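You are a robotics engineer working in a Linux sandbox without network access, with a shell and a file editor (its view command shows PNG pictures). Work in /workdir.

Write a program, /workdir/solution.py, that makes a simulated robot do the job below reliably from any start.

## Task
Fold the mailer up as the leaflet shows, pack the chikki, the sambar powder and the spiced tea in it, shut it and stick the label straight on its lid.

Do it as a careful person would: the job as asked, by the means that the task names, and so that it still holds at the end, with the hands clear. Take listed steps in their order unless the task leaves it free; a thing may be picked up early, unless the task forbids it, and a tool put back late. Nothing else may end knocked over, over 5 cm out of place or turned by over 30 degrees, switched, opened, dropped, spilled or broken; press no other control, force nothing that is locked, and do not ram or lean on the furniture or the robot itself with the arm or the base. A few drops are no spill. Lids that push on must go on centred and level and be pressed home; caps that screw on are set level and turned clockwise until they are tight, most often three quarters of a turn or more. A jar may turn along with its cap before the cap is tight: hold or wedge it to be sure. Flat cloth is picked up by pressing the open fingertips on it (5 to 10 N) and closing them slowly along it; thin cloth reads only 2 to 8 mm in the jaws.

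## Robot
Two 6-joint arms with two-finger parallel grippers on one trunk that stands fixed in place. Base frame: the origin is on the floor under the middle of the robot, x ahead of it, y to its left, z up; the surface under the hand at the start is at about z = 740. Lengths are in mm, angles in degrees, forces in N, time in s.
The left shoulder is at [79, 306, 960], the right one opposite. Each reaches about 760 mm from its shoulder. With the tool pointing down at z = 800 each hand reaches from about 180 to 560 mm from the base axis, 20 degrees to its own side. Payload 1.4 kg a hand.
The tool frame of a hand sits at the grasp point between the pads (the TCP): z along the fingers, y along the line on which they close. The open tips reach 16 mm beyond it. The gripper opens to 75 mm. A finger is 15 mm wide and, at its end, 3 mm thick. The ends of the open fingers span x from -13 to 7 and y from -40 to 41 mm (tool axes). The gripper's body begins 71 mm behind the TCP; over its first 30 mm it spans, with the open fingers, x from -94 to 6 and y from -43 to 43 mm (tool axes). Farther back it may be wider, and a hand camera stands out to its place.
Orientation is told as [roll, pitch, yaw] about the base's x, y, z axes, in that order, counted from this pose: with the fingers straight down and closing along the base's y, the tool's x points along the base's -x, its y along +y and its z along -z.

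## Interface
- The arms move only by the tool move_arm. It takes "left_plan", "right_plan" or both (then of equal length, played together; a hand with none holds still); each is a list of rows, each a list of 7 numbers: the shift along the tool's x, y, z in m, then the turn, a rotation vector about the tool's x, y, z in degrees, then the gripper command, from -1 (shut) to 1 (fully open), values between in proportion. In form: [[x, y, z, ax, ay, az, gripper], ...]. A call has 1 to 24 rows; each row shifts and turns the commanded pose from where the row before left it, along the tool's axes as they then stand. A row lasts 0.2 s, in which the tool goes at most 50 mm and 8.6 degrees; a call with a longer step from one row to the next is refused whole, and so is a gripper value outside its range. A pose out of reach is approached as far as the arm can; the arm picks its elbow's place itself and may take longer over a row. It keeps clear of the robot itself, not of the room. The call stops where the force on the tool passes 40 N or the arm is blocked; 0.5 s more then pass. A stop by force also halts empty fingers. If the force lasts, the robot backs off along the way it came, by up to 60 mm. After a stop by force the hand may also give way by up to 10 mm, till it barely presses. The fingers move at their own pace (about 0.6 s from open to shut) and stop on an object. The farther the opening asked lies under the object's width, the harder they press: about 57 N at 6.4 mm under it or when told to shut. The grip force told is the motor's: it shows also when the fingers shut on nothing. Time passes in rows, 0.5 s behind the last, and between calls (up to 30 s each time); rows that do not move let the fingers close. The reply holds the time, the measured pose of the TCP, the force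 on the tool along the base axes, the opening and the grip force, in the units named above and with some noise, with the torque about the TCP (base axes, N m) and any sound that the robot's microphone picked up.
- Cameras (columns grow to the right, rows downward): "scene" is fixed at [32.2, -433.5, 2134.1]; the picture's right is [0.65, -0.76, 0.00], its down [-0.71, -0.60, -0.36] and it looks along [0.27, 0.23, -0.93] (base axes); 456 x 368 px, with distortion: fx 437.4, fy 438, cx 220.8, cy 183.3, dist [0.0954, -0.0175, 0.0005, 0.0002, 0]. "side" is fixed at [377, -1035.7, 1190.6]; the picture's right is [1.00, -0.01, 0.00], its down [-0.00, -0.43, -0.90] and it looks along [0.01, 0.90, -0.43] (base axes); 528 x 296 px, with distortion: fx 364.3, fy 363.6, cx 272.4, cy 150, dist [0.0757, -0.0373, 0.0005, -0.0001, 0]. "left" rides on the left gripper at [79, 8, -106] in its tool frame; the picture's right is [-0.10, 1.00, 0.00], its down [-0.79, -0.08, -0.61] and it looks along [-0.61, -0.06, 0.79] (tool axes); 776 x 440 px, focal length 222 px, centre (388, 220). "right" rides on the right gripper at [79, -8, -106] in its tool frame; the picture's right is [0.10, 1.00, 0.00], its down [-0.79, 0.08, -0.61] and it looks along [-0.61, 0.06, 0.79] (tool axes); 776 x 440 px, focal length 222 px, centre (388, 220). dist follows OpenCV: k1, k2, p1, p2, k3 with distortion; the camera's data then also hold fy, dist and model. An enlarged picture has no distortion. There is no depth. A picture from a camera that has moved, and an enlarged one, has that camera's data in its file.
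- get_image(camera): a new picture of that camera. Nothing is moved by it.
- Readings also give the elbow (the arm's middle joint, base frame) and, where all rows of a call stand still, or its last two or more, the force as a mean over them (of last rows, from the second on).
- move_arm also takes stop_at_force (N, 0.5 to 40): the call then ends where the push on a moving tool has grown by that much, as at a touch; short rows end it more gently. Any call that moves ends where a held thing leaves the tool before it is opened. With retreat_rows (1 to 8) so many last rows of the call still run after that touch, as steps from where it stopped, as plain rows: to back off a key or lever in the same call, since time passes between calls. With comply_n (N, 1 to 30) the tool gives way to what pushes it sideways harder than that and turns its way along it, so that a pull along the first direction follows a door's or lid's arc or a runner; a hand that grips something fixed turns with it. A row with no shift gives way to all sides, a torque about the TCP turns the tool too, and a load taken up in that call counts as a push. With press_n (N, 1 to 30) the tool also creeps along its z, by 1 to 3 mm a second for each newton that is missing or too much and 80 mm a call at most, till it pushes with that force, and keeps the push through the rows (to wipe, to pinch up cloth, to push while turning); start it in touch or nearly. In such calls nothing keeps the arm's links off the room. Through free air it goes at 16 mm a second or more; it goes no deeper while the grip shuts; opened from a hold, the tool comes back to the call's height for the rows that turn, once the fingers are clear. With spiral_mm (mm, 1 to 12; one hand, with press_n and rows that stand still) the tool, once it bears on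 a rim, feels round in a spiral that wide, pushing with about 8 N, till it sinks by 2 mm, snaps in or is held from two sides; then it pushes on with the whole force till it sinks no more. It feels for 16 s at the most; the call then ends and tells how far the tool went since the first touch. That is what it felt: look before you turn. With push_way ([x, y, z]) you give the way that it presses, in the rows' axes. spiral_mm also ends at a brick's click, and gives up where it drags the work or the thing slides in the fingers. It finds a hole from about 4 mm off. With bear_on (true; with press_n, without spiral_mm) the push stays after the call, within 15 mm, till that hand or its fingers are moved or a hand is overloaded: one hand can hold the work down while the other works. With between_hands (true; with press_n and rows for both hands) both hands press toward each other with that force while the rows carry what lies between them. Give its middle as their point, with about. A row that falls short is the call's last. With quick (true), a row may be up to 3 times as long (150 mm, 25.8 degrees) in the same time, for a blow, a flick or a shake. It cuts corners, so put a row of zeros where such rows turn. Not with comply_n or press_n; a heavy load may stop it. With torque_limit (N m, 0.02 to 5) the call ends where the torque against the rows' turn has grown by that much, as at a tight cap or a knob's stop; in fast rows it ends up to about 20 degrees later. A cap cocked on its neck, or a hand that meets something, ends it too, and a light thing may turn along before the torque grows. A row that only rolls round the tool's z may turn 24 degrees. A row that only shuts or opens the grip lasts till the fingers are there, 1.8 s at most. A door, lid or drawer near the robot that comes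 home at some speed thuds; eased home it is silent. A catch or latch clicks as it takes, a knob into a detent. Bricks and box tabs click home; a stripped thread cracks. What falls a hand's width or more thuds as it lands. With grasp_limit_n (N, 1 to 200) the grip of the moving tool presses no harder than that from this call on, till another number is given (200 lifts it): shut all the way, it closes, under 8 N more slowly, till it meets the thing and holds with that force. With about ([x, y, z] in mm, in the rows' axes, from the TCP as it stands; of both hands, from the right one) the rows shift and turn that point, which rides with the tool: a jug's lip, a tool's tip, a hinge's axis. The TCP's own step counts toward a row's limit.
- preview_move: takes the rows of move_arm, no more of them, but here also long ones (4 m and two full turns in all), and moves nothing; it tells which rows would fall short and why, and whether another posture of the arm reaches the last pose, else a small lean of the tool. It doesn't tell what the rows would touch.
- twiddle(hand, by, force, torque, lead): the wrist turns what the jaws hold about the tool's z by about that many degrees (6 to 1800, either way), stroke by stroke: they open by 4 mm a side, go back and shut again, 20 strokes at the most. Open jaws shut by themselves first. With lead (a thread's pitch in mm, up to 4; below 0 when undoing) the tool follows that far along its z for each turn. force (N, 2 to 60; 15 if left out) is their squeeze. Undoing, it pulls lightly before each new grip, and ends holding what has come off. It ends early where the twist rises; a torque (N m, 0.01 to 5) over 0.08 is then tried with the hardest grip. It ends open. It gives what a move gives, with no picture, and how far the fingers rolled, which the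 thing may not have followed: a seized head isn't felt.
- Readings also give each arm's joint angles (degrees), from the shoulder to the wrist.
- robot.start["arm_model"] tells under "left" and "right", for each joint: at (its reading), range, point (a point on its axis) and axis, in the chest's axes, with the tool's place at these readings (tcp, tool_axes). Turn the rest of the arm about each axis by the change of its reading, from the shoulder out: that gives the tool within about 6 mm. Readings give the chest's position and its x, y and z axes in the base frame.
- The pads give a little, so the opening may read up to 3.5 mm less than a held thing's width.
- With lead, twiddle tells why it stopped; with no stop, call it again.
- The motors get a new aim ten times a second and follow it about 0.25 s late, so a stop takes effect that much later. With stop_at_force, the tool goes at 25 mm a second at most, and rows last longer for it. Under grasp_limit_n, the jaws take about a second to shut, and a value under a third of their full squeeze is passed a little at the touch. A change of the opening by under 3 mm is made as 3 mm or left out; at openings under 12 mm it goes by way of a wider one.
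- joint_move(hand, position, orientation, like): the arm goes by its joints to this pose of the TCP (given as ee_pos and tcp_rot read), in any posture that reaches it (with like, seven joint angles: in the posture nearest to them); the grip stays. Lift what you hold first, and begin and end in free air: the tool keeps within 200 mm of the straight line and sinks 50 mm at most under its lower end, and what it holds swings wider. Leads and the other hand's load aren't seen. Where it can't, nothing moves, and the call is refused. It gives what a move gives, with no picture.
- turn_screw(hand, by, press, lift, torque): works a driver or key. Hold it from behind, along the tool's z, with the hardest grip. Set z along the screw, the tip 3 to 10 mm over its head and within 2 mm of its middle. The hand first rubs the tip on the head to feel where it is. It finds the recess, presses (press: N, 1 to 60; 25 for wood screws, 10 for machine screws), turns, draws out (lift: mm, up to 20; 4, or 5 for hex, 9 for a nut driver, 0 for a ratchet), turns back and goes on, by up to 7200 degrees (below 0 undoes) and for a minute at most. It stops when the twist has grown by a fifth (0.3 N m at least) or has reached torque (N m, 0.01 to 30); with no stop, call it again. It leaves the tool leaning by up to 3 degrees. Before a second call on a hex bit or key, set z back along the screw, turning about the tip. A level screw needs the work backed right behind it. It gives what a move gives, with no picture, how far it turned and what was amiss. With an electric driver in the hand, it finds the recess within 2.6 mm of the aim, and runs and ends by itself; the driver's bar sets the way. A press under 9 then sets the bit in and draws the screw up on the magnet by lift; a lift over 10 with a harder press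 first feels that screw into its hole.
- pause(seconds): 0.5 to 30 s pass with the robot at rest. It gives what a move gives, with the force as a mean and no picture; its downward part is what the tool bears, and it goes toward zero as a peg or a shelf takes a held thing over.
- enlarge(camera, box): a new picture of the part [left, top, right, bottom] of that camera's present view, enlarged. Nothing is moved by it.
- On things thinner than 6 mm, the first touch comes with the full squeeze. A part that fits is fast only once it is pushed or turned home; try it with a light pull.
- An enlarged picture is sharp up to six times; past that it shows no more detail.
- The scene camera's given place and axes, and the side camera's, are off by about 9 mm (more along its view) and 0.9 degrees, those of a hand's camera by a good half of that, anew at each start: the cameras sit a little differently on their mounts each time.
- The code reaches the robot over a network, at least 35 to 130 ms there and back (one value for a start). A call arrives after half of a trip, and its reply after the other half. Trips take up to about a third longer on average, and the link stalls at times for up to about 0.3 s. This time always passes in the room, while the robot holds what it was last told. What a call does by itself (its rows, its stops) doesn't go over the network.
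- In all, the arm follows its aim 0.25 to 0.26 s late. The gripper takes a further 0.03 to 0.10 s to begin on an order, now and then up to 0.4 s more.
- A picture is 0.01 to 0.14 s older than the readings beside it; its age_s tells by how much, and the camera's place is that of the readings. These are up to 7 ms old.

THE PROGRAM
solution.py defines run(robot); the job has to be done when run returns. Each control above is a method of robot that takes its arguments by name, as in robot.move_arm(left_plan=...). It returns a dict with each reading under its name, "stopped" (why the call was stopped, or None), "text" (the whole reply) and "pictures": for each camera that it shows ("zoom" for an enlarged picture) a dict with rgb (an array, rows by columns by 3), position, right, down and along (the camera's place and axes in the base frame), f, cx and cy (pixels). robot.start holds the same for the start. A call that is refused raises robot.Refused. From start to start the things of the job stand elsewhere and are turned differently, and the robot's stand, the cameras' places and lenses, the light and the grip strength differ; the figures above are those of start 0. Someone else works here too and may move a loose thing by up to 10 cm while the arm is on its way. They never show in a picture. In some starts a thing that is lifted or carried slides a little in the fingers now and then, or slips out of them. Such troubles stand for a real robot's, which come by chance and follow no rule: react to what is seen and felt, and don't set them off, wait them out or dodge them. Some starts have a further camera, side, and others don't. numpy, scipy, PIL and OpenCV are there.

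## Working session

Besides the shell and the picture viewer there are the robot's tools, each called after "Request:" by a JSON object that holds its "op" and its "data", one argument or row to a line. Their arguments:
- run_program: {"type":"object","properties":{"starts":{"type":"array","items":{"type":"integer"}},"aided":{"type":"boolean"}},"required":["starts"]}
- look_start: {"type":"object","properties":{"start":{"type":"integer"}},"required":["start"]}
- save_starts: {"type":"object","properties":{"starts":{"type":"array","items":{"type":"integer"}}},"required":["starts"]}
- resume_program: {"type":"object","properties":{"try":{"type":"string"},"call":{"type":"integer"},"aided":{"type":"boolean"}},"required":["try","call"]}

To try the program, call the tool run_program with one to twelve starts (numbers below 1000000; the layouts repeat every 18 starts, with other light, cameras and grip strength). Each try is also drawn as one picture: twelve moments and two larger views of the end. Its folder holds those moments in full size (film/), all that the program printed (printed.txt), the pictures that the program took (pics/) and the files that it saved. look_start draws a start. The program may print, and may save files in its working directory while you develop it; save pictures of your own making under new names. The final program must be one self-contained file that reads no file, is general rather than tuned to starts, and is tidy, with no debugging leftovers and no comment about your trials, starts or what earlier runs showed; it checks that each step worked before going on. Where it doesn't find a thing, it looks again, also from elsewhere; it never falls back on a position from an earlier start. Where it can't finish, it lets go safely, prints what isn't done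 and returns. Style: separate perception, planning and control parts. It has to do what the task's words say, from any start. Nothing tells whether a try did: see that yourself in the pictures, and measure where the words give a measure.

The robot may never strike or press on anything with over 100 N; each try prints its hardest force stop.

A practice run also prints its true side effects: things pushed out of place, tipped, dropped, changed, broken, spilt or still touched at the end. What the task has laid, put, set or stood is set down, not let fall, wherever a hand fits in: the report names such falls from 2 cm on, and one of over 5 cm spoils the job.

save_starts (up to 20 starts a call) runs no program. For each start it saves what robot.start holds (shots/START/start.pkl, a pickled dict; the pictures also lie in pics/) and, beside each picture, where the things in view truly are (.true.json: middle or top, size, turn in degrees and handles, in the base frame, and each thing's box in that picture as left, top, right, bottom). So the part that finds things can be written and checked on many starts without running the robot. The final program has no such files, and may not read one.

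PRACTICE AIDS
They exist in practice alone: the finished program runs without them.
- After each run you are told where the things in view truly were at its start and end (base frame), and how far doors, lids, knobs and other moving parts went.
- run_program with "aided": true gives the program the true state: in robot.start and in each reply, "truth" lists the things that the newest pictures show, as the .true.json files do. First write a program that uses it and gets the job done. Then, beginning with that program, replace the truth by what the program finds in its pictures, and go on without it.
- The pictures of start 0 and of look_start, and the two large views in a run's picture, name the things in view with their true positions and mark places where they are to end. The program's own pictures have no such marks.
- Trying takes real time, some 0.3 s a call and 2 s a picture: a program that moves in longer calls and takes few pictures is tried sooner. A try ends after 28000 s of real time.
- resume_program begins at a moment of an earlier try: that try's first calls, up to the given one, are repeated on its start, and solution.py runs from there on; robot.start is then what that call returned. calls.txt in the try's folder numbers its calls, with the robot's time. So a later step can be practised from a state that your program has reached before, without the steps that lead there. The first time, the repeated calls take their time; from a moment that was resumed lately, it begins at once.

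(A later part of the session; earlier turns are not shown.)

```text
truly, at the start (base frame, mm): mailer middle [373.0, 136.0, 741.0], turned -107.0 degrees; chikki middle [305.0, -264.0, 749.0], turned 180.0 degrees; mailer inside top [377.0, 135.0, 743.0], turned -107.0 degrees; sambar powder middle [371.0, 499.0, 751.0], turned -101.0 degrees; spiced tea middle [342.0, -162.0, 751.0], turned 143.0 degrees; label middle [550.0, -161.0, 815.0], turned -65.0 degrees; mailer front wall middle [287.0, 163.0, 741.0], turned to 0.0 degrees (shut 90.0, open 0.0); mailer left front ear middle [324.0, 278.0, 741.0], turned to -0.0 degrees (shut 90.0, open 0.0); mailer left outer wall middle [412.0, 260.0, 741.0], turned to -0.0 degrees (shut 90.0, open 0.0); mailer left wall top middle [422.0, 293.0, 741.0], turned to 0.0 degrees (shut 90.0, open 0.0); mailer left inner wall middle [432.0, 326.0, 741.0], turned to 0.0 degrees (shut 90.0, open 0.0); mailer back wall middle [459.0, 109.0, 741.0], turned to -0.0 degrees (shut 90.0, open 0.0); mailer left back ear middle [494.0, 225.0, 741.0], turned to 0.0 degrees (shut 90.0, open 0.0); mailer right front ear middle [252.0, 47.0, 741.0], turned to -0.0 degrees (shut 90.0, open 0.0); mailer right outer wall middle [334.0, 12.0, 741.0], turned to -0.0 degrees (shut 90.0, open 0.0); mailer right wall top middle [324.0, -22.0, 741.0], turned to 0.0 degrees (shut 90.0, open 0.0)
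truly, at the end (base frame, mm): mailer middle [358.0, -14.0, 741.0], turned -94.0 degrees; chikki middle [360.0, -53.0, 752.0], turned 177.0 degrees; mailer inside top [362.0, -14.0, 743.0], turned -94.0 degrees; sambar powder middle [365.0, 5.0, 754.0], turned 176.0 degrees; spiced tea middle [367.0, 4.0, 776.0], turned 177.0 degrees; label middle [358.0, -25.0, 804.0], turned -94.0 degrees; mailer left wall top middle [364.0, 81.0, 805.0], turned to 82.7 degrees (shut 90.0, open 0.0); mailer right wall top middle [351.0, -109.0, 805.0], turned to 88.9 degrees (shut 90.0, open 0.0); mailer right outer wall middle [351.0, -112.0, 773.0], turned to 89.6 degrees (shut 90.0, open 0.0); mailer left outer wall middle [365.0, 84.0, 773.0], turned to 89.6 degrees (shut 90.0, open 0.0); mailer left front ear middle [331.0, 83.0, 772.0], turned to 89.5 degrees (shut 90.0, open 0.0); mailer left inner wall middle [364.0, 77.0, 774.0], turned to 96.5 degrees (shut 90.0, open 0.0); mailer right inner wall middle [351.0, -105.0, 774.0], turned to 90.4 degrees (shut 90.0, open 0.0); mailer right back ear middle [383.0, -111.0, 771.0], turned to 89.5 degrees (shut 90.0, open 0.0); mailer left lid wing middle [364.0, 71.0, 779.0], turned to 93.5 degrees (shut 90.0, open 0.0); mailer right front ear middle [318.0, -107.0, 772.0], turned to 89.5 degrees (shut 90.0, open 0.0)
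truly, parts that move: mailer front wall turns from 90 (shut) to 0 (open) degrees: 0 at the start, 0 to 158.4 on the way, 89.2 at the end; mailer left front ear turns from 90 (shut) to 0 (open) degrees: -0 at the start, -69.3 to 145.4 on the way, 89.5 at the end; mailer left outer wall turns from 90 (shut) to 0 (open) degrees: -0 at the start, -0.1 to 90.4 on the way, 89.6 at the end; mailer left wall top turns from 90 (shut) to 0 (open) degrees: 0 at the start, -1 to 99 on the way, 82.7 at the end; mailer left inner wall turns from 90 (shut) to 0 (open) degrees: 0 at the start, 0 to 110.1 on the way, 96.5 at the end; mailer back wall turns from 90 (shut) to 0 (open) degrees: -0 at the start, -0 to 135.4 on the way, 91.1 at the end; mailer left back ear turns from 90 (shut) to 0 (open) degrees: 0 at the start, -2 to 121.6 on the way, 89.5 at the end; mailer right front ear turns from 90 (shut) to 0 (open) degrees: -0 at the start, -69.3 to 144.9 on the way, 89.5 at the end

start 60: the program ran to its end; ended at 1224 s after 583 calls; force stops 1, the hardest at 40 N; side effects: none; picture: runs/096_start60/film.png
truly, at the start (base frame, mm): mailer middle [399.0, 138.0, 741.0], turned -125.0 degrees; chikki middle [264.0, -294.0, 749.0], turned 94.0 degrees; mailer inside top [402.0, 136.0, 743.0], turned -125.0 degrees; sambar powder middle [282.0, 369.0, 751.0], turned -91.0 degrees; spiced tea middle [569.0, -153.0, 751.0], turned -112.0 degrees; label middle [417.0, -302.0, 815.0], turned -82.0 degrees; mailer right front ear middle [257.0, 90.0, 741.0], turned to -0.0 degrees (shut 90.0, open 0.0); mailer front wall middle [325.0, 190.0, 741.0], turned to 0.0 degrees (shut 90.0, open 0.0); mailer right outer wall middle [324.0, 32.0, 741.0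], turned to -0.0 degrees (shut 90.0, open 0.0); mailer right wall top middle [304.0, 3.0, 741.0], turned to 0.0 degrees (shut 90.0, open 0.0); mailer right inner wall middle [285.0, -25.0, 741.0], turned to 0.0 degrees (shut 90.0, open 0.0); mailer right back ear middle [402.0, -12.0, 741.0], turned to 0.0 degrees (shut 90.0, open 0.0); mailer back wall middle [473.0, 86.0, 741.0], turned to -0.0 degrees (shut 90.0, open 0.0); mailer left front ear middle [396.0, 289.0, 741.0], turned to -0.0 degrees (shut 90.0, open 0.0); mailer left outer wall middle [474.0, 244.0, 741.0], turned to -0.0 degrees (shut 90.0, open 0.0); mailer right lid wing middle [483.0, -56.0, 741.0], turned to 0.0 degrees (shut 90.0, open 0.0)
truly, at the end (base frame, mm): mailer middle [379.0, -5.0, 741.0], turned -95.0 degrees; chikki middle [376.0, -39.0, 752.0], turned 174.0 degrees; mailer inside top [383.0, -5.0, 743.0], turned -95.0 degrees; sambar powder middle [384.0, 18.0, 754.0], turned -5.0 degrees; spiced tea middle [386.0, 19.0, 776.0], turned 176.0 degrees; label middle [373.0, -18.0, 804.0], turned -95.0 degrees; label feeder middle [455.0, -296.0, 777.0], turned -82.0 degrees; mailer right wall top middle [371.0, -100.0, 805.0], turned to 90.0 degrees (shut 90.0, open 0.0); mailer left wall top middle [388.0, 90.0, 805.0], turned to 88.2 degrees (shut 90.0, open 0.0); mailer right outer wall middle [371.0, -103.0, 773.0], turned to 89.6 degrees (shut 90.0, open 0.0); mailer left outer wall middle [388.0, 93.0, 773.0], turned to 89.6 degrees (shut 90.0, open 0.0); mailer left front ear middle [355.0, 93.0, 772.0], turned to 89.5 degrees (shut 90.0, open 0.0); mailer right inner wall middle [371.0, -96.0, 774.0], turned to 89.4 degrees (shut 90.0, open 0.0); mailer right back ear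 middle [403.0, -103.0, 771.0], turned to 89.5 degrees (shut 90.0, open 0.0); mailer right lid wing middle [373.0, -90.0, 779.0], turned to 93.8 degrees (shut 90.0, open 0.0); mailer left inner wall middle [388.0, 86.0, 774.0], turned to 91.1 degrees (shut 90.0, open 0.0)
truly, parts that move: mailer right front ear turns from 90 (shut) to 0 (open) degrees: -0 at the start, -28.8 to 145.6 on the way, 89.5 at the end; mailer front wall turns from 90 (shut) to 0 (open) degrees: 0 at the start, 0 to 147.3 on the way, 89.3 at the end; mailer right outer wall turns from 90 (shut) to 0 (open) degrees: -0 at the start, -0.1 to 90.4 on the way, 89.6 at the end; mailer right wall top turns from 90 (shut) to 0 (open) degrees: 0 at the start, -0.7 to 98.7 on the way, 90 at the end; mailer right inner wall turns from 90 (shut) to 0 (open) degrees: 0 at the start, 0 to 109.2 on the way, 89.4 at the end; mailer right back ear turns from 90 (shut) to 0 (open) degrees: 0 at the start, -1.3 to 121.2 on the way, 89.5 at the end; mailer back wall turns from 90 (shut) to 0 (open) degrees: -0 at the start, -0.2 to 131.5 on the way, 90.9 at the end; mailer left front ear turns from 90 (shut) to 0 (open) degrees: -0 at the start, -28.8 to 145.5 on the way, 89.5 at the end

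start 61: the program ran to its end; ended at 1251 s after 619 calls; force stops 1, the hardest at 40 N; side effects: none; picture: runs/096_start61/film.png
truly, at the start (base frame, mm): mailer middle [401.0, 96.0, 741.0], turned -104.0 degrees; chikki middle [601.0, -348.0, 749.0], turned -152.0 degrees; mailer inside top [405.0, 95.0, 743.0], turned -104.0 degrees; sambar powder middle [580.0, 301.0, 751.0], turned -51.0 degrees; spiced tea middle [480.0, -154.0, 751.0], turned -28.0 degrees; label middle [569.0, -173.0, 815.0], turned -84.0 degrees; mailer left inner wall middle [450.0, 290.0, 741.0], turned to 0.0 degrees (shut 90.0, open 0.0); mailer left front ear middle [344.0, 236.0, 741.0], turned to -0.0 degrees (shut 90.0, open 0.0); mailer left wall top middle [441.0, 256.0, 741.0], turned to 0.0 degrees (shut 90.0, open 0.0); mailer left outer wall middle [433.0, 223.0, 741.0], turned to -0.0 degrees (shut 90.0, open 0.0); mailer left back ear middle [517.0, 192.0, 741.0], turned to 0.0 degrees (shut 90.0, open 0.0)
truly, at the end (base frame, mm): mailer middle [357.0, 10.0, 741.0], turned -91.0 degrees; chikki middle [359.0, -27.0, 752.0], turned 180.0 degrees; mailer inside top [361.0, 10.0, 743.0], turned -91.0 degrees; sambar powder middle [360.0, 30.0, 754.0], turned -1.0 degrees; spiced tea middle [364.0, 30.0, 776.0], turned -1.0 degrees; label middle [361.0, -4.0, 804.0], turned -91.0 degrees; mailer left wall top middle [358.0, 105.0, 804.0], turned to 90.7 degrees (shut 90.0, open 0.0); mailer right wall top middle [356.0, -85.0, 805.0], turned to 88.7 degrees (shut 90.0, open 0.0); mailer left outer wall middle [358.0, 108.0, 773.0], turned to 89.6 degrees (shut 90.0, open 0.0); mailer left front ear middle [325.0, 105.0, 772.0],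 turned to 89.5 degrees (shut 90.0, open 0.0); mailer right outer wall middle [356.0, -89.0, 773.0], turned to 89.6 degrees (shut 90.0, open 0.0); mailer left inner wall middle [358.0, 101.0, 773.0], turned to 88.6 degrees (shut 90.0, open 0.0); mailer left lid wing middle [359.0, 96.0, 779.0], turned to 92.7 degrees (shut 90.0, open 0.0); mailer right inner wall middle [356.0, -81.0, 774.0], turned to 90.6 degrees (shut 90.0, open 0.0); mailer right front ear middle [323.0, -85.0, 772.0], turned to 89.5 degrees (shut 90.0, open 0.0); mailer left back ear middle [390.0, 105.0, 771.0], turned to 89.5 degrees (shut 90.0, open 0.0)
truly, parts that move: mailer left inner wall turns from 90 (shut) to 0 (open) degrees: 0 at the start, 0 to 105.7 on the way, 88.6 at the end; mailer left front ear turns from 90 (shut) to 0 (open) degrees: -0 at the start, -60.4 to 145.3 on the way, 89.5 at the end; mailer left wall top turns from 90 (shut) to 0 (open) degrees: 0 at the start, -1.2 to 98.9 on the way, 90.7 at the end; mailer left outer wall turns from 90 (shut) to 0 (open) degrees: -0 at the start, -0.1 to 90.4 on the way, 89.6 at the end; mailer left back ear turns from 90 (shut) to 0 (open) degrees: 0 at the start, -1.8 to 121.6 on the way, 89.5 at the end; mailer front wall turns from 90 (shut) to 0 (open) degrees: 0 at the start, 0 to 155.7 on the way, 89.3 at the end; mailer right front ear turns from 90 (shut) to 0 (open) degrees: -0 at the start, -60.4 to 145.3 on the way, 89.5 at the end; mailer right outer wall turns from 90 (shut) to 0 (open) degrees: -0 at the start, -0.2 to 90.4 on the way, 89.6 at the end

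start 62: the program ran to its end; ended at 1070 s after 518 calls; force stops 0; side effects: none; picture: runs/096_start62/film.png
truly, at the start (base frame, mm): mailer middle [387.0, -25.0, 741.0], turned -71.0 degrees; chikki middle [401.0, -484.0, 749.0], turned 68.0 degrees; mailer inside top [391.0, -23.0, 743.0], turned -71.0 degrees; sambar powder middle [386.0, 279.0, 751.0], turned -55.0 degrees; spiced tea middle [585.0, -240.0, 751.0], turned -62.0 degrees; label middle [551.0, -395.0, 815.0], turned -90.0 degrees; mailer left front ear middle [264.0, 62.0, 741.0], turned to -0.0 degrees (shut 90.0, open 0.0); mailer left outer wall middle [345.0, 99.0, 741.0], turned to -0.0 degrees (shut 90.0, open 0.0); mailer left wall top middle [334.0, 132.0, 741.0], turned to 0.0 degrees (shut 90.0, open 0.0); mailer front wall middle [301.0, -53.0, 741.0], turned to 0.0 degrees (shut 90.0, open 0.0); mailer left inner wall middle [323.0, 164.0, 741.0], turned to 0.0 degrees (shut 90.0, open 0.0); mailer left back ear middle [433.0, 119.0, 741.0], turned to 0.0 degrees (shut 90.0, open 0.0); mailer back wall middle [473.0, 4.0, 741.0], turned to -0.0 degrees (shut 90.0, open 0.0); mailer right front ear middle [341.0, -168.0, 741.0], turned to -0.0 degrees (shut 90.0, open 0.0); mailer right outer wall middle [428.0, -148.0, 741.0], turned to -0.0 degrees (shut 90.0, open 0.0); mailer left lid wing middle [522.0, 137.0, 741.0], turned to 0.0 degrees (shut 90.0, open 0.0)
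truly, at the end (base frame, mm): mailer middle [375.0, 5.0, 741.0], turned -91.0 degrees; chikki middle [379.0, -34.0, 752.0], turned 180.0 degrees; mailer inside top [379.0, 5.0, 743.0], turned -91.0 degrees; sambar powder middle [382.0, 26.0, 754.0], turned -1.0 degrees; spiced tea middle [381.0, 24.0, 776.0], turned 0.0 degrees; label middle [373.0, -4.0, 804.0], turned -91.0 degrees; mailer right wall top middle [373.0, -90.0, 805.0], turned to 89.1 degrees (shut 90.0, open 0.0); mailer left wall top middle [376.0, 100.0, 805.0], turned to 88.9 degrees (shut 90.0, open 0.0); mailer right outer wall middle [373.0, -93.0, 773.0], turned to 89.6 degrees (shut 90.0, open 0.0); mailer left outer wall middle [376.0, 104.0, 773.0], turned to 89.6 degrees (shut 90.0, open 0.0); mailer left front ear middle [343.0, 101.0, 772.0], turned to 89.5 degrees (shut 90.0, open 0.0); mailer right inner wall middle [373.0, -86.0, 774.0], turned to 90.3 degrees (shut 90.0, open 0.0); mailer right front ear middle [340.0, -89.0, 772.0], turned to 89.5 degrees (shut 90.0, open 0.0); mailer left inner wall middle [376.0, 97.0, 774.0], turned to 90.5 degrees (shut 90.0, open 0.0); mailer right lid wing middle [374.0, -80.0, 779.0], turned to 93.4 degrees (shut 90.0, open 0.0); mailer left lid wing middle [377.0, 91.0, 779.0], turned to 93.4 degrees (shut 90.0, open 0.0)
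truly, parts that move: mailer left front ear turns from 90 (shut) to 0 (open) degrees: -0 at the start, -40.8 to 144.3 on the way, 89.5 at the end; mailer left outer wall turns from 90 (shut) to 0 (open) degrees: -0 at the start, -0.1 to 90.4 on the way, 89.6 at the end; mailer left wall top turns from 90 (shut) to 0 (open) degrees: 0 at the start, -0.9 to 98.7 on the way, 88.9 at the end; mailer front wall turns from 90 (shut) to 0 (open) degrees: 0 at the start, 0 to 150.1 on the way, 89.3 at the end; mailer left inner wall turns from 90 (shut) to 0 (open) degrees: 0 at the start, 0 to 106.9 on the way, 90.5 at the end; mailer left back ear turns from 90 (shut) to 0 (open) degrees: 0 at the start, 0 to 121.5 on the way, 89.5 at the end; mailer back wall turns from 90 (shut) to 0 (open) degrees: -0 at the start, -0.1 to 124.5 on the way, 91 at the end; mailer right front ear turns from 90 (shut) to 0 (open) degrees: -0 at the start, -40.8 to 145.2 on the way, 89.5 at the end

start 63: the program ran to its end; ended at 1249 s after 613 calls; force stops 0; side effects: none; picture: runs/096_start63/film.png
truly, at the start (base frame, mm): mailer middle [360.0, 124.0, 741.0], turned -100.0 degrees; chikki middle [529.0, -251.0, 749.0], turned -88.0 degrees; mailer inside top [364.0, 123.0, 743.0], turned -100.0 degrees; sambar powder middle [586.0, 450.0, 751.0], turned 4.0 degrees; spiced tea middle [407.0, -238.0, 751.0], turned 9.0 degrees; label middle [595.0, -59.0, 815.0], turned -125.0 degrees; mailer right inner wall middle [327.0, -73.0, 742.0], turned to 0.0 degrees (shut 90.0, open 0.0); mailer right wall top middle [332.0, -39.0, 742.0], turned to 0.0 degrees (shut 90.0, open 0.0); mailer left outer wall middle [381.0, 252.0, 741.0], turned to 0.0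 degrees (shut 90.0, open 0.0); mailer front wall middle [271.0, 138.0, 741.0], turned to 0.0 degrees (shut 90.0, open 0.0); mailer right outer wall middle [338.0, -5.0, 742.0], turned to 0.0 degrees (shut 90.0, open 0.0); mailer left front ear middle [292.0, 258.0, 741.0], turned to 0.0 degrees (shut 90.0, open 0.0); mailer back wall middle [449.0, 109.0, 741.0], turned to -0.0 degrees (shut 90.0, open 0.0); mailer left wall top middle [387.0, 286.0, 741.0], turned to -0.0 degrees (shut 90.0, open 0.0); mailer left back ear middle [468.0, 228.0, 741.0], turned to 0.0 degrees (shut 90.0, open 0.0); mailer right front ear middle [252.0, 19.0, 742.0], turned to -0.0 degrees (shut 90.0, open 0.0)
truly, at the end (base frame, mm): mailer middle [363.0, 0.0, 741.0], turned -99.0 degrees; chikki middle [359.0, -38.0, 752.0], turned 171.0 degrees; mailer inside top [367.0, -1.0, 743.0], turned -99.0 degrees; sambar powder middle [371.0, 20.0, 754.0], turned -9.0 degrees; spiced tea middle [370.0, 19.0, 776.0], turned -10.0 degrees; label middle [363.0, -11.0, 804.0], turned -99.0 degrees; mailer right wall top middle [347.0, -94.0, 805.0], turned to 87.4 degrees (shut 90.0, open 0.0); mailer left wall top middle [378.0, 94.0, 805.0], turned to 89.8 degrees (shut 90.0, open 0.0); mailer left front ear middle [346.0, 99.0, 772.0], turned to 89.5 degrees (shut 90.0, open 0.0); mailer right outer wall middle [347.0, -97.0, 773.0], turned to 89.6 degrees (shut 90.0, open 0.0); mailer right back ear middle [379.0, -99.0, 771.0], turned to 89.5 degrees (shut 90.0, open 0.0); mailer left outer wall middle [379.0, 97.0, 773.0], turned to 89.6 degrees (shut 90.0, open 0.0); mailer right inner wall middle [348.0, -90.0, 774.0], turned to 91.9 degrees (shut 90.0, open 0.0); mailer right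 lid wing middle [349.0, -86.0, 779.0], turned to 91.0 degrees (shut 90.0, open 0.0); mailer left inner wall middle [378.0, 90.0, 774.0], turned to 89.6 degrees (shut 90.0, open 0.0); mailer left lid wing middle [378.0, 85.0, 779.0], turned to 92.4 degrees (shut 90.0, open 0.0)
truly, parts that move: mailer right inner wall turns from 90 (shut) to 0 (open) degrees: 0 at the start, 0 to 108.2 on the way, 91.9 at the end; mailer right wall top turns from 90 (shut) to 0 (open) degrees: 0 at the start, -0.4 to 98.4 on the way, 87.4 at the end; mailer left outer wall turns from 90 (shut) to 0 (open) degrees: 0 at the start, -0.1 to 90.4 on the way, 89.6 at the end; mailer front wall turns from 90 (shut) to 0 (open) degrees: 0 at the start, 0 to 149.5 on the way, 89.3 at the end; mailer right outer wall turns from 90 (shut) to 0 (open) degrees: 0 at the start, -0.1 to 90.4 on the way, 89.6 at the end; mailer left front ear turns from 90 (shut) to 0 (open) degrees: 0 at the start, -38.3 to 145 on the way, 89.5 at the end; mailer back wall turns from 90 (shut) to 0 (open) degrees: -0 at the start, -0.1 to 123.6 on the way, 91.1 at the end; mailer left wall top turns from 90 (shut) to 0 (open) degrees: -0 at the start, -2.7 to 98.1 on the way, 89.8 at the end

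start 65: the program ran to its end; ended at 851 s after 447 calls; force stops 0; side effects: none; picture: runs/096_start65/film.png
truly, at the start (base frame, mm): mailer middle [364.0, 174.0, 741.0], turned -95.0 degrees; chikki middle [455.0, -329.0, 749.0], turned -60.0 degrees; mailer inside top [368.0, 173.0, 743.0], turned -95.0 degrees; sambar powder middle [303.0, 474.0, 751.0], turned 44.0 degrees; spiced tea middle [361.0, -221.0, 751.0], turned -166.0 degrees; label middle [531.0, -184.0, 815.0], turned -98.0 degrees; mailer right inner wall middle [346.0, -25.0, 741.0], turned to 0.0 degrees (shut 90.0, open 0.0); mailer right wall top middle [349.0, 9.0, 741.0], turned to 0.0 degrees (shut 90.0, open 0.0); mailer left outer wall middle [375.0, 303.0, 741.0], turned to -0.0 degrees (shut 90.0, open 0.0); mailer front wall middle [274.0, 181.0, 741.0], turned to 0.0 degrees (shut 90.0, open 0.0); mailer back wall middle [454.0, 166.0, 741.0], turned to -0.0 degrees (shut 90.0, open 0.0); mailer right outer wall middle [352.0, 44.0, 741.0], turned to -0.0 degrees (shut 90.0, open 0.0); mailer left front ear middle [286.0, 302.0, 741.0], turned to -0.0 degrees (shut 90.0, open 0.0); mailer left wall top middle [378.0, 338.0, 741.0], turned to 0.0 degrees (shut 90.0, open 0.0); mailer left back ear middle [463.0, 286.0, 741.0], turned to 0.0 degrees (shut 90.0, open 0.0); mailer right front ear middle [264.0, 61.0, 741.0], turned to -0.0 degrees (shut 90.0, open 0.0)
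truly, at the end (base frame, mm): mailer middle [372.0, 53.0, 741.0], turned -100.0 degrees; chikki middle [334.0, -515.0, 749.0], turned -39.0 degrees; mailer inside top [376.0, 53.0, 743.0], turned -100.0 degrees; sambar powder middle [303.0, 474.0, 751.0], turned 44.0 degrees; spiced tea middle [389.0, -428.0, 751.0], turned 158.0 degrees; label middle [531.0, -184.0, 815.0], turned -98.0 degrees; mailer right wall top middle [348.0, -84.0, 793.0], turned to 35.7 degrees (shut 90.0, open 0.0); mailer left inner wall middle [405.0, 248.0, 750.0], turned to 14.7 degrees (shut 90.0, open 0.0); mailer right inner wall middle [353.0, -55.0, 808.0], turned to 72.8 degrees (shut 90.0, open 0.0); mailer left wall top middle [399.0, 216.0, 742.0], turned to 0.2 degrees (shut 90.0, open 0.0); mailer left front ear middle [351.0, 156.0, 775.0], turned to 83.2 degrees (shut 90.0, open 0.0); mailer right lid wing middle [480.0, -77.0, 838.0], turned to 9.1 degrees (shut 90.0, open 0.0); mailer right outer wall middle [352.0, -64.0, 766.0], turned to 50.2 degrees (shut 90.0, open 0.0); mailer left outer wall middle [394.0, 181.0, 742.0], turned to 0.4 degrees (shut 90.0, open 0.0); mailer right back ear middle [403.0, -57.0, 779.0], turned to 70.1 degrees (shut 90.0, open 0.0); mailer left back ear middle [435.0, 142.0, 780.0], turned to 83.3 degrees (shut 90.0, open 0.0)
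truly, parts that move: mailer right inner wall turns from 90 (shut) to 0 (open) degrees: 0 at the start, 0 to 121.9 on the way, 72.8 at the end; mailer right wall top turns from 90 (shut) to 0 (open) degrees: 0 at the start, -1.8 to 65.5 on the way, 35.7 at the end; mailer left outer wall turns from 90 (shut) to 0 (open) degrees: -0 at the start, -0.1 to 1.6 on the way, 0.4 at the end; mailer front wall turns from 90 (shut) to 0 (open) degrees: 0 at the start, 0 to 141.5 on the way, 82.2 at the end; mailer back wall turns from 90 (shut) to 0 (open) degrees: -0 at the start, -0.2 to 130 on the way, 65.8 at the end; mailer right outer wall turns from 90 (shut) to 0 (open) degrees: -0 at the start, -0.1 to 90.4 on the way, 50.2 at the end; mailer left front ear turns from 90 (shut) to 0 (open) degrees: -0 at the start, -13.8 to 143.6 on the way, 83.2 at the end; mailer left wall top turns from 90 (shut) to 0 (open) degrees: 0 at the start, -2.3 to 0.9 on the way, 0.2 at the end

start 66: the program ran to its end; ended at 1278 s after 622 calls; force stops 0; side effects: none; picture: runs/096_start66/film.png
truly, at the start (base frame, mm): mailer middle [461.0, 86.0, 741.0], turned 27.0 degrees; chikki middle [450.0, -237.0, 749.0], turned -107.0 degrees; mailer inside top [459.0, 90.0, 743.0], turned 27.0 degrees; sambar powder middle [554.0, 446.0, 751.0], turned 28.0 degrees; spiced tea middle [365.0, -135.0, 751.0], turned 0.0 degrees; label middle [530.0, -211.0, 815.0], turned -99.0 degrees; mailer left lid wing middle [280.0, 195.0, 741.0], turned to 0.0 degrees (shut 90.0, open 0.0); mailer left back ear middle [312.0, 109.0, 741.0], turned to 0.0 degrees (shut 90.0, open 0.0); mailer lid middle [378.0, 245.0, 741.0], turned to -0.0 degrees (shut 90.0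, open 0.0); mailer back wall middle [419.0, 166.0, 741.0], turned to -0.0 degrees (shut 90.0, open 0.0); mailer left outer wall middle [346.0, 26.0, 741.0], turned to -0.0 degrees (shut 90.0, open 0.0); mailer left wall top middle [315.0, 10.0, 741.0], turned to 0.0 degrees (shut 90.0, open 0.0); mailer tuck flap middle [339.0, 321.0, 741.0], turned to -0.0 degrees (shut 90.0, open 0.0); mailer left inner wall middle [284.0, -6.0, 741.0], turned to 0.0 degrees (shut 90.0, open 0.0); mailer right lid wing middle [476.0, 297.0, 741.0], turned to 0.0 degrees (shut 90.0, open 0.0); mailer left front ear middle [395.0, -49.0, 741.0], turned to -0.0 degrees (shut 90.0, open 0.0)
truly, at the end (base frame, mm): mailer middle [352.0, 20.0, 741.0], turned -94.0 degrees; chikki middle [353.0, -16.0, 752.0], turned -4.0 degrees; mailer inside top [356.0, 20.0, 743.0], turned -94.0 degrees; sambar powder middle [357.0, 40.0, 754.0], turned -4.0 degrees; spiced tea middle [359.0, 38.0, 776.0], turned -5.0 degrees; label middle [352.0, 7.0, 804.0], turned -94.0 degrees; mailer right wall top middle [345.0, -75.0, 805.0], turned to 87.7 degrees (shut 90.0, open 0.0); mailer left wall top middle [358.0, 115.0, 805.0], turned to 88.9 degrees (shut 90.0, open 0.0); mailer right outer wall middle [345.0, -78.0, 773.0], turned to 89.6 degrees (shut 90.0, open 0.0); mailer left outer wall middle [358.0, 119.0, 773.0], turned to 89.6 degrees (shut 90.0, open 0.0); mailer left front ear middle [325.0, 118.0, 772.0], turned to 89.5 degrees (shut 90.0, open 0.0); mailer right inner wall middle [345.0, -71.0, 774.0], turned to 91.6 degrees (shut 90.0, open 0.0); mailer right lid wing middle [346.0, -65.0, 779.0], turned to 92.3 degrees (shut 90.0, open 0.0); mailer right back ear middle [377.0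, -77.0, 771.0], turned to 89.5 degrees (shut 90.0, open 0.0); mailer right front ear middle [312.0, -72.0, 772.0], turned to 89.5 degrees (shut 90.0, open 0.0); mailer left inner wall middle [358.0, 112.0, 774.0], turned to 90.5 degrees (shut 90.0, open 0.0)
truly, parts that move: mailer left lid wing turns from 90 (shut) to 0 (open) degrees: 0 at the start, -0.4 to 157.6 on the way, 92.4 at the end; mailer left back ear turns from 90 (shut) to 0 (open) degrees: 0 at the start, 0 to 121.6 on the way, 89.5 at the end; mailer lid turns from 90 (shut) to 0 (open) degrees: -0 at the start, -38.5 to 91.2 on the way, 91.2 at the end; mailer back wall turns from 90 (shut) to 0 (open) degrees: -0 at the start, -0.1 to 122.1 on the way, 91.1 at the end; mailer left outer wall turns from 90 (shut) to 0 (open) degrees: -0 at the start, -0.1 to 90.4 on the way, 89.6 at the end; mailer left wall top turns from 90 (shut) to 0 (open) degrees: 0 at the start, -0.9 to 98 on the way, 88.9 at the end; mailer tuck flap turns from 90 (shut) to 0 (open) degrees: -0 at the start, -1.8 to 121.6 on the way, 88.4 at the end; mailer left inner wall turns from 90 (shut) to 0 (open) degrees: 0 at the start, 0 to 110.2 on the way, 90.5 at the end

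start 69: the program ran to its end; ended at 908 s after 455 calls; force stops 0; side effects: none; picture: runs/096_start69/film.png
truly, at the start (base frame, mm): mailer middle [444.0, 128.0, 741.0], turned -117.0 degrees; chikki middle [377.0, -312.0, 749.0], turned 164.0 degrees; mailer inside top [448.0, 127.0, 743.0], turned -117.0 degrees; sambar powder middle [583.0, 437.0, 751.0], turned -77.0 degrees; spiced tea middle [447.0, -220.0, 751.0], turned 79.0 degrees; label middle [679.0, -191.0, 815.0], turned -108.0 degrees; mailer right inner wall middle [354.0, -49.0, 741.0], turned to 0.0 degrees (shut 90.0, open 0.0); mailer right front ear middle [310.0, 60.0, 741.0], turned to -0.0 degrees (shut 90.0, open 0.0); mailer front wall middle [363.0, 169.0, 741.0], turned to 0.0 degrees (shut 90.0, open 0.0); mailer right wall top middle [370.0, -19.0, 741.0], turned to 0.0 degrees (shut 90.0, open 0.0); mailer right outer wall middle [385.0, 12.0, 741.0], turned to -0.0 degrees (shut 90.0, open 0.0); mailer right back ear middle [469.0, -20.0, 741.0], turned to 0.0 degrees (shut 90.0, open 0.0); mailer left front ear middle [419.0, 277.0, 741.0], turned to -0.0 degrees (shut 90.0, open 0.0); mailer right lid wing middle [555.0, -51.0, 741.0], turned to 0.0 degrees (shut 90.0, open 0.0); mailer back wall middle [525.0, 88.0, 741.0], turned to -0.0 degrees (shut 90.0, open 0.0); mailer left outer wall middle [502.0, 245.0, 741.0], turned to -0.0 degrees (shut 90.0, open 0.0)
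truly, at the end (base frame, mm): mailer middle [354.0, 3.0, 741.0], turned -91.0 degrees; chikki middle [354.0, -36.0, 752.0], turned 179.0 degrees; mailer inside top [358.0, 3.0, 743.0], turned -91.0 degrees; sambar powder middle [359.0, 23.0, 754.0], turned 177.0 degrees; spiced tea middle [356.0, 19.0, 776.0], turned -1.0 degrees; label middle [679.0, -191.0, 815.0], turned -108.0 degrees; mailer left lid wing middle [411.0, 112.0, 863.0], turned to 11.7 degrees (shut 90.0, open 0.0); mailer right lid wing middle [389.0, -84.0, 863.0], turned to 92.9 degrees (shut 90.0, open 0.0); mailer left wall top middle [356.0, 98.0, 805.0], turned to 86.8 degrees (shut 90.0, open 0.0); mailer right wall top middle [353.0, -93.0, 805.0], turned to 87.4 degrees (shut 90.0, open 0.0); mailer left outer wall middle [356.0, 101.0, 773.0], turned to 89.6 degrees (shut 90.0, open 0.0); mailer right outer wall middle [353.0, -96.0, 773.0], turned to 89.6 degrees (shut 90.0, open 0.0); mailer left front ear middle [323.0, 98.0, 772.0], turned to 89.5 degrees (shut 90.0, open 0.0); mailer left inner wall middle [356.0, 94.0, 774.0], turned to 92.5 degrees (shut 90.0, open 0.0); mailer right front ear middle [320.0, -92.0, 772.0], turned to 89.5 degrees (shut 90.0, open 0.0); mailer left back ear middle [388.0, 97.0, 772.0], turned to 89.5 degrees (shut 90.0, open 0.0)
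truly, parts that move: mailer right inner wall turns from 90 (shut) to 0 (open) degrees: 0 at the start, 0 to 110.9 on the way, 91.9 at the end; mailer right front ear turns from 90 (shut) to 0 (open) degrees: -0 at the start, -26.4 to 146.4 on the way, 89.5 at the end; mailer front wall turns from 90 (shut) to 0 (open) degrees: 0 at the start, 0 to 145.9 on the way, 89.6 at the end; mailer right wall top turns from 90 (shut) to 0 (open) degrees: 0 at the start, -1 to 92.5 on the way, 87.4 at the end; mailer right outer wall turns from 90 (shut) to 0 (open) degrees: -0 at the start, -0.1 to 90.4 on the way, 89.6 at the end; mailer right back ear turns from 90 (shut) to 0 (open) degrees: 0 at the start, -1.2 to 121.3 on the way, 89.5 at the end; mailer left front ear turns from 90 (shut) to 0 (open) degrees: -0 at the start, -26.4 to 144.7 on the way, 89.5 at the end; mailer right lid wing turns from 90 (shut) to 0 (open) degrees: 0 at the start, 0 to 157.9 on the way, 92.9 at the end

start 70: the program ran to its end; ended at 1177 s after 593 calls; force stops 1, the hardest at 40 N; side effects: none; picture: runs/096_start70/film.png
truly, at the start (base frame, mm): mailer middle [331.0, 86.0, 741.0], turned -53.0 degrees; chikki middle [584.0, -456.0, 749.0], turned 71.0 degrees; mailer inside top [335.0, 88.0, 743.0], turned -53.0 degrees; sambar powder middle [335.0, 400.0, 751.0], turned 62.0 degrees; spiced tea middle [352.0, -316.0, 751.0], turned -145.0 degrees; label middle [495.0, -246.0, 815.0], turned -94.0 degrees; mailer front wall middle [260.0, 32.0, 741.0], turned to 0.0 degrees (shut 90.0, open 0.0); mailer left front ear middle [187.0, 129.0, 741.0], turned to -0.0 degrees (shut 90.0, open 0.0); mailer right front ear middle [333.0, -64.0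, 741.0], turned to -0.0 degrees (shut 90.0, open 0.0); mailer left outer wall middle [253.0, 190.0, 741.0], turned to -0.0 degrees (shut 90.0, open 0.0); label feeder middle [533.0, -248.0, 777.0], turned -94.0 degrees; mailer back wall middle [404.0, 141.0, 741.0], turned to -0.0 degrees (shut 90.0, open 0.0); mailer left wall top middle [232.0, 217.0, 741.0], turned to 0.0 degrees (shut 90.0, open 0.0); mailer right outer wall middle [410.0, -18.0, 741.0], turned to -0.0 degrees (shut 90.0, open 0.0); mailer right inner wall middle [452.0, -73.0, 741.0], turned to 0.0 degrees (shut 90.0, open 0.0); mailer right wall top middle [431.0, -46.0, 741.0], turned to 0.0 degrees (shut 90.0, open 0.0)
truly, at the end (base frame, mm): mailer middle [367.0, 5.0, 741.0], turned -89.0 degrees; chikki middle [369.0, -34.0, 752.0], turned 1.0 degrees; mailer inside top [371.0, 5.0, 743.0], turned -89.0 degrees; sambar powder middle [370.0, 24.0, 754.0], turned 1.0 degrees; spiced tea middle [372.0, 23.0, 776.0], turned -179.0 degrees; label middle [367.0, -10.0, 804.0], turned -90.0 degrees; mailer right wall top middle [368.0, -91.0, 805.0], turned to 88.9 degrees (shut 90.0, open 0.0); mailer left wall top middle [366.0, 100.0, 805.0], turned to 82.8 degrees (shut 90.0, open 0.0); mailer right outer wall middle [368.0, -94.0, 773.0], turned to 89.6 degrees (shut 90.0, open 0.0); mailer left outer wall middle [366.0, 103.0, 773.0], turned to 89.6 degrees (shut 90.0, open 0.0); mailer right front ear middle [335.0, -91.0, 772.0], turned to 89.5 degrees (shut 90.0, open 0.0); mailer right inner wall middle [368.0, -87.0, 774.0], turned to 90.5 degrees (shut 90.0, open 0.0); mailer right lid wing middle [369.0, -81.0, 779.0], turned to 93.1 degrees (shut 90.0, open 0.0); mailer left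 inner wall middle [366.0, 96.0, 774.0], turned to 96.5 degrees (shut 90.0, open 0.0); mailer left front ear middle [333.0, 99.0, 772.0], turned to 89.5 degrees (shut 90.0, open 0.0); mailer left lid wing middle [367.0, 90.0, 779.0], turned to 93.1 degrees (shut 90.0, open 0.0)
truly, parts that move: mailer front wall turns from 90 (shut) to 0 (open) degrees: 0 at the start, 0 to 147.5 on the way, 89.3 at the end; mailer left front ear turns from 90 (shut) to 0 (open) degrees: -0 at the start, -30 to 145 on the way, 89.5 at the end; mailer right front ear turns from 90 (shut) to 0 (open) degrees: -0 at the start, -30 to 145.4 on the way, 89.5 at the end; mailer left outer wall turns from 90 (shut) to 0 (open) degrees: -0 at the start, -0.2 to 90.4 on the way, 89.6 at the end; mailer back wall turns from 90 (shut) to 0 (open) degrees: -0 at the start, -0.2 to 136.6 on the way, 91.1 at the end; mailer left wall top turns from 90 (shut) to 0 (open) degrees: 0 at the start, -2.5 to 99.2 on the way, 82.8 at the end; mailer right outer wall turns from 90 (shut) to 0 (open) degrees: -0 at the start, -0.1 to 90.4 on the way, 89.6 at the end; mailer right inner wall turns from 90 (shut) to 0 (open) degrees: 0 at the start, 0 to 107.5 on the way, 90.5 at the end
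```

```bash
cd /workdir && cp -r parts parts_v9 && grep '!!!\|END\|CRASH' runs/096_start*/log.txt | cut -c1-260
```

```text
runs/096_start54/log.txt:END #558 t1170 cpu157 E(366 -10 -89) T(377 -7 -89 t0) front=90/89 back=90/91 lid=90/91 flap=92/88 fe+=90/90 be+=90/90 w+=93/93 o+=89/90 t+=86/88 i+=95/92 fe-=90/90 be-=90/90 w-=96/94 o-=90/90 t-=85/83 i-=95/96 label T(374 -17 804 y-89 
runs/096_start55/log.txt:END #540 t1106 cpu159 E(360 2 -96) T(367 -6 -98 t0) front=90/89 back=90/91 lid=91/91 flap=89/88 fe+=90/90 be+=90/90 w+=95/94 o+=89/90 t+=86/88 i+=95/91 fe-=90/90 be-=90/90 w-=95/94 o-=89/90 t-=85/90 i-=95/90 label T(366 -16 804 y-97 t2
runs/096_start57/log.txt:END #549 t1142 cpu158 E(367 6 -90) T(360 12 -89 t0) front=91/89 back=90/91 lid=90/91 flap=90/88 fe+=90/90 be+=90/90 w+=91/91 o+=89/90 t+=86/87 i+=95/92 fe-=90/90 be-=90/90 w-=95/93 o-=90/90 t-=85/90 i-=94/90 label T(363 4 804 y-89 t2) 
runs/096_start59/log.txt:END #617 t1275 cpu181 E(363 -8 -93) T(358 -14 -94 t0) front=90/89 back=90/91 lid=92/91 flap=92/88 fe+=90/90 be+=90/90 w+=95/94 o+=89/90 t+=85/89 i+=95/90 fe-=90/90 be-=90/90 w-=96/94 o-=89/90 t-=85/83 i-=95/96 label T(358 -25 804 y-94 
runs/096_start60/log.txt:!!! #551 sticking the label on: stopped (left hand): the force on the tool passed its limit at 40 N (the readings are from after the stop); the commanded pose is now the measured one
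runs/096_start60/log.txt:!!! #564 sticking the label on: the label isn't where it was
runs/096_start60/log.txt:!!! #577 sticking the label on: the label isn't where it was
runs/096_start60/log.txt:!!! #581 Failed: sticking the label on. Not done: stick the label straight on the lid.
runs/096_start60/log.txt:END #583 t1224 cpu196 E(379 1 -94) T(379 -5 -95 t0) front=90/89 back=90/91 lid=88/91 flap=87/88 fe+=90/90 be+=90/90 w+=94/94 o+=89/90 t+=86/90 i+=95/89 fe-=90/90 be-=90/90 w-=95/94 o-=89/90 t-=85/88 i-=95/91 label T(373 -18 804 y-95 t2
runs/096_start61/log.txt:!!! #170 moving the spiced tea aside: stopped in row 4 (right hand): the held thing left the tool; the commanded pose is now the measured one
runs/096_start61/log.txt:!!! #238 folding an ear: stopped in row 2 (right hand): the force on the tool passed its limit at 40 N (the readings are from after the stop); the commanded pose is now the measured one
runs/096_start61/log.txt:END #619 t1251 cpu179 E(366 5 -91) T(357 10 -91 t0) front=90/89 back=90/91 lid=91/91 flap=93/88 fe+=90/90 be+=90/90 w+=95/94 o+=89/90 t+=86/89 i+=95/91 fe-=90/90 be-=90/90 w-=95/93 o-=89/90 t-=85/91 i-=94/89 label T(361 -4 804 y-91 t2)
runs/096_start62/log.txt:END #518 t1070 cpu157 E(370 7 -91) T(375 5 -91 t0) front=90/89 back=90/91 lid=90/91 flap=92/88 fe+=90/90 be+=90/90 w+=94/93 o+=89/90 t+=86/89 i+=95/90 fe-=90/90 be-=90/90 w-=95/93 o-=89/90 t-=86/89 i-=94/90 label T(373 -4 804 y-91 t2) 
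runs/096_start63/log.txt:END #613 t1249 cpu178 E(362 -4 -100) T(363 0 -99 t0) front=91/89 back=90/91 lid=90/91 flap=89/88 fe+=90/90 be+=90/90 w+=91/91 o+=89/90 t+=86/87 i+=95/92 fe-=90/90 be-=90/90 w-=94/92 o-=89/90 t-=85/90 i-=94/90 label T(363 -11 804 y-99 t
runs/096_start65/log.txt:!!! #41 moving the spiced tea aside: stopped in row 2 (right hand): the held thing left the tool; the commanded pose is now the measured one
runs/096_start65/log.txt:!!! #444 Failed: rolling the side walls. Not done: fold the side walls; pack the cartons; shut the lid; stick the label straight on the lid.
runs/096_start65/log.txt:END #447 t851 cpu123 E(353 46 -99) T(372 53 -100 t0) front=85/82 back=88/66 lid=-30/-28 flap=-5/-6 fe+=89/81 be+=72/70 w+=8/9 o+=51/50 t+=48/36 i+=63/73 fe-=79/83 be-=95/83 i-=18/15 label T(531 -184 815 y-98 t0) sambar T(303 474 751 y4
runs/096_start66/log.txt:END #622 t1278 cpu182 E(358 22 -93) T(352 20 -94 t0) front=90/89 back=90/91 lid=90/91 flap=91/88 fe+=90/90 be+=90/90 w+=92/92 o+=89/90 t+=85/88 i+=95/92 fe-=90/90 be-=90/90 w-=95/92 o-=89/90 t-=86/89 i-=94/90 label T(352 7 804 y-94 t2)
runs/096_start69/log.txt:!!! #431 folding a wing: stopped in row 8 (right hand): the arm was blocked (hand on something outside); the commanded pose is now the measured one
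runs/096_start69/log.txt:!!! #440 folding a wing: stopped in row 8 (right hand): the arm was blocked (hand on something outside); the commanded pose is now the measured one
runs/096_start69/log.txt:!!! #449 folding a wing: stopped in row 8 (right hand): the arm was blocked (hand on something outside); the commanded pose is now the measured one
runs/096_start69/log.txt:!!! #453 Failed: folding a wing. Not done: shut the lid; stick the label straight on the lid.
runs/096_start69/log.txt:END #455 t908 cpu146 E(364 6 -89) T(354 3 -91 t0) front=91/90 back=90/90 fe+=90/90 be+=90/90 w+=91/93 o+=89/90 t+=86/87 i+=95/92 fe-=90/90 be-=90/90 w-=9/12 o-=90/90 t-=85/87 i-=95/92 label T(679 -191 815 y-108 t0) sambar T(359 23 754 
runs/096_start70/log.txt:!!! #29 bringing the mailer within reach: stopped in row 3 (left hand): the force on the tool passed its limit at 40 N (the readings are from after the stop); the commanded pose is now the measured one
runs/096_start70/log.txt:END #593 t1176 cpu175 E(355 9 -88) T(367 5 -89 t0) front=89/89 back=90/91 lid=91/91 flap=91/88 fe+=90/90 be+=90/90 w+=94/93 o+=89/90 t+=85/89 i+=95/90 fe-=90/90 be-=90/90 w-=95/93 o-=90/90 t-=85/83 i-=95/96 label T(367 -10 804 y-90 t2)
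```

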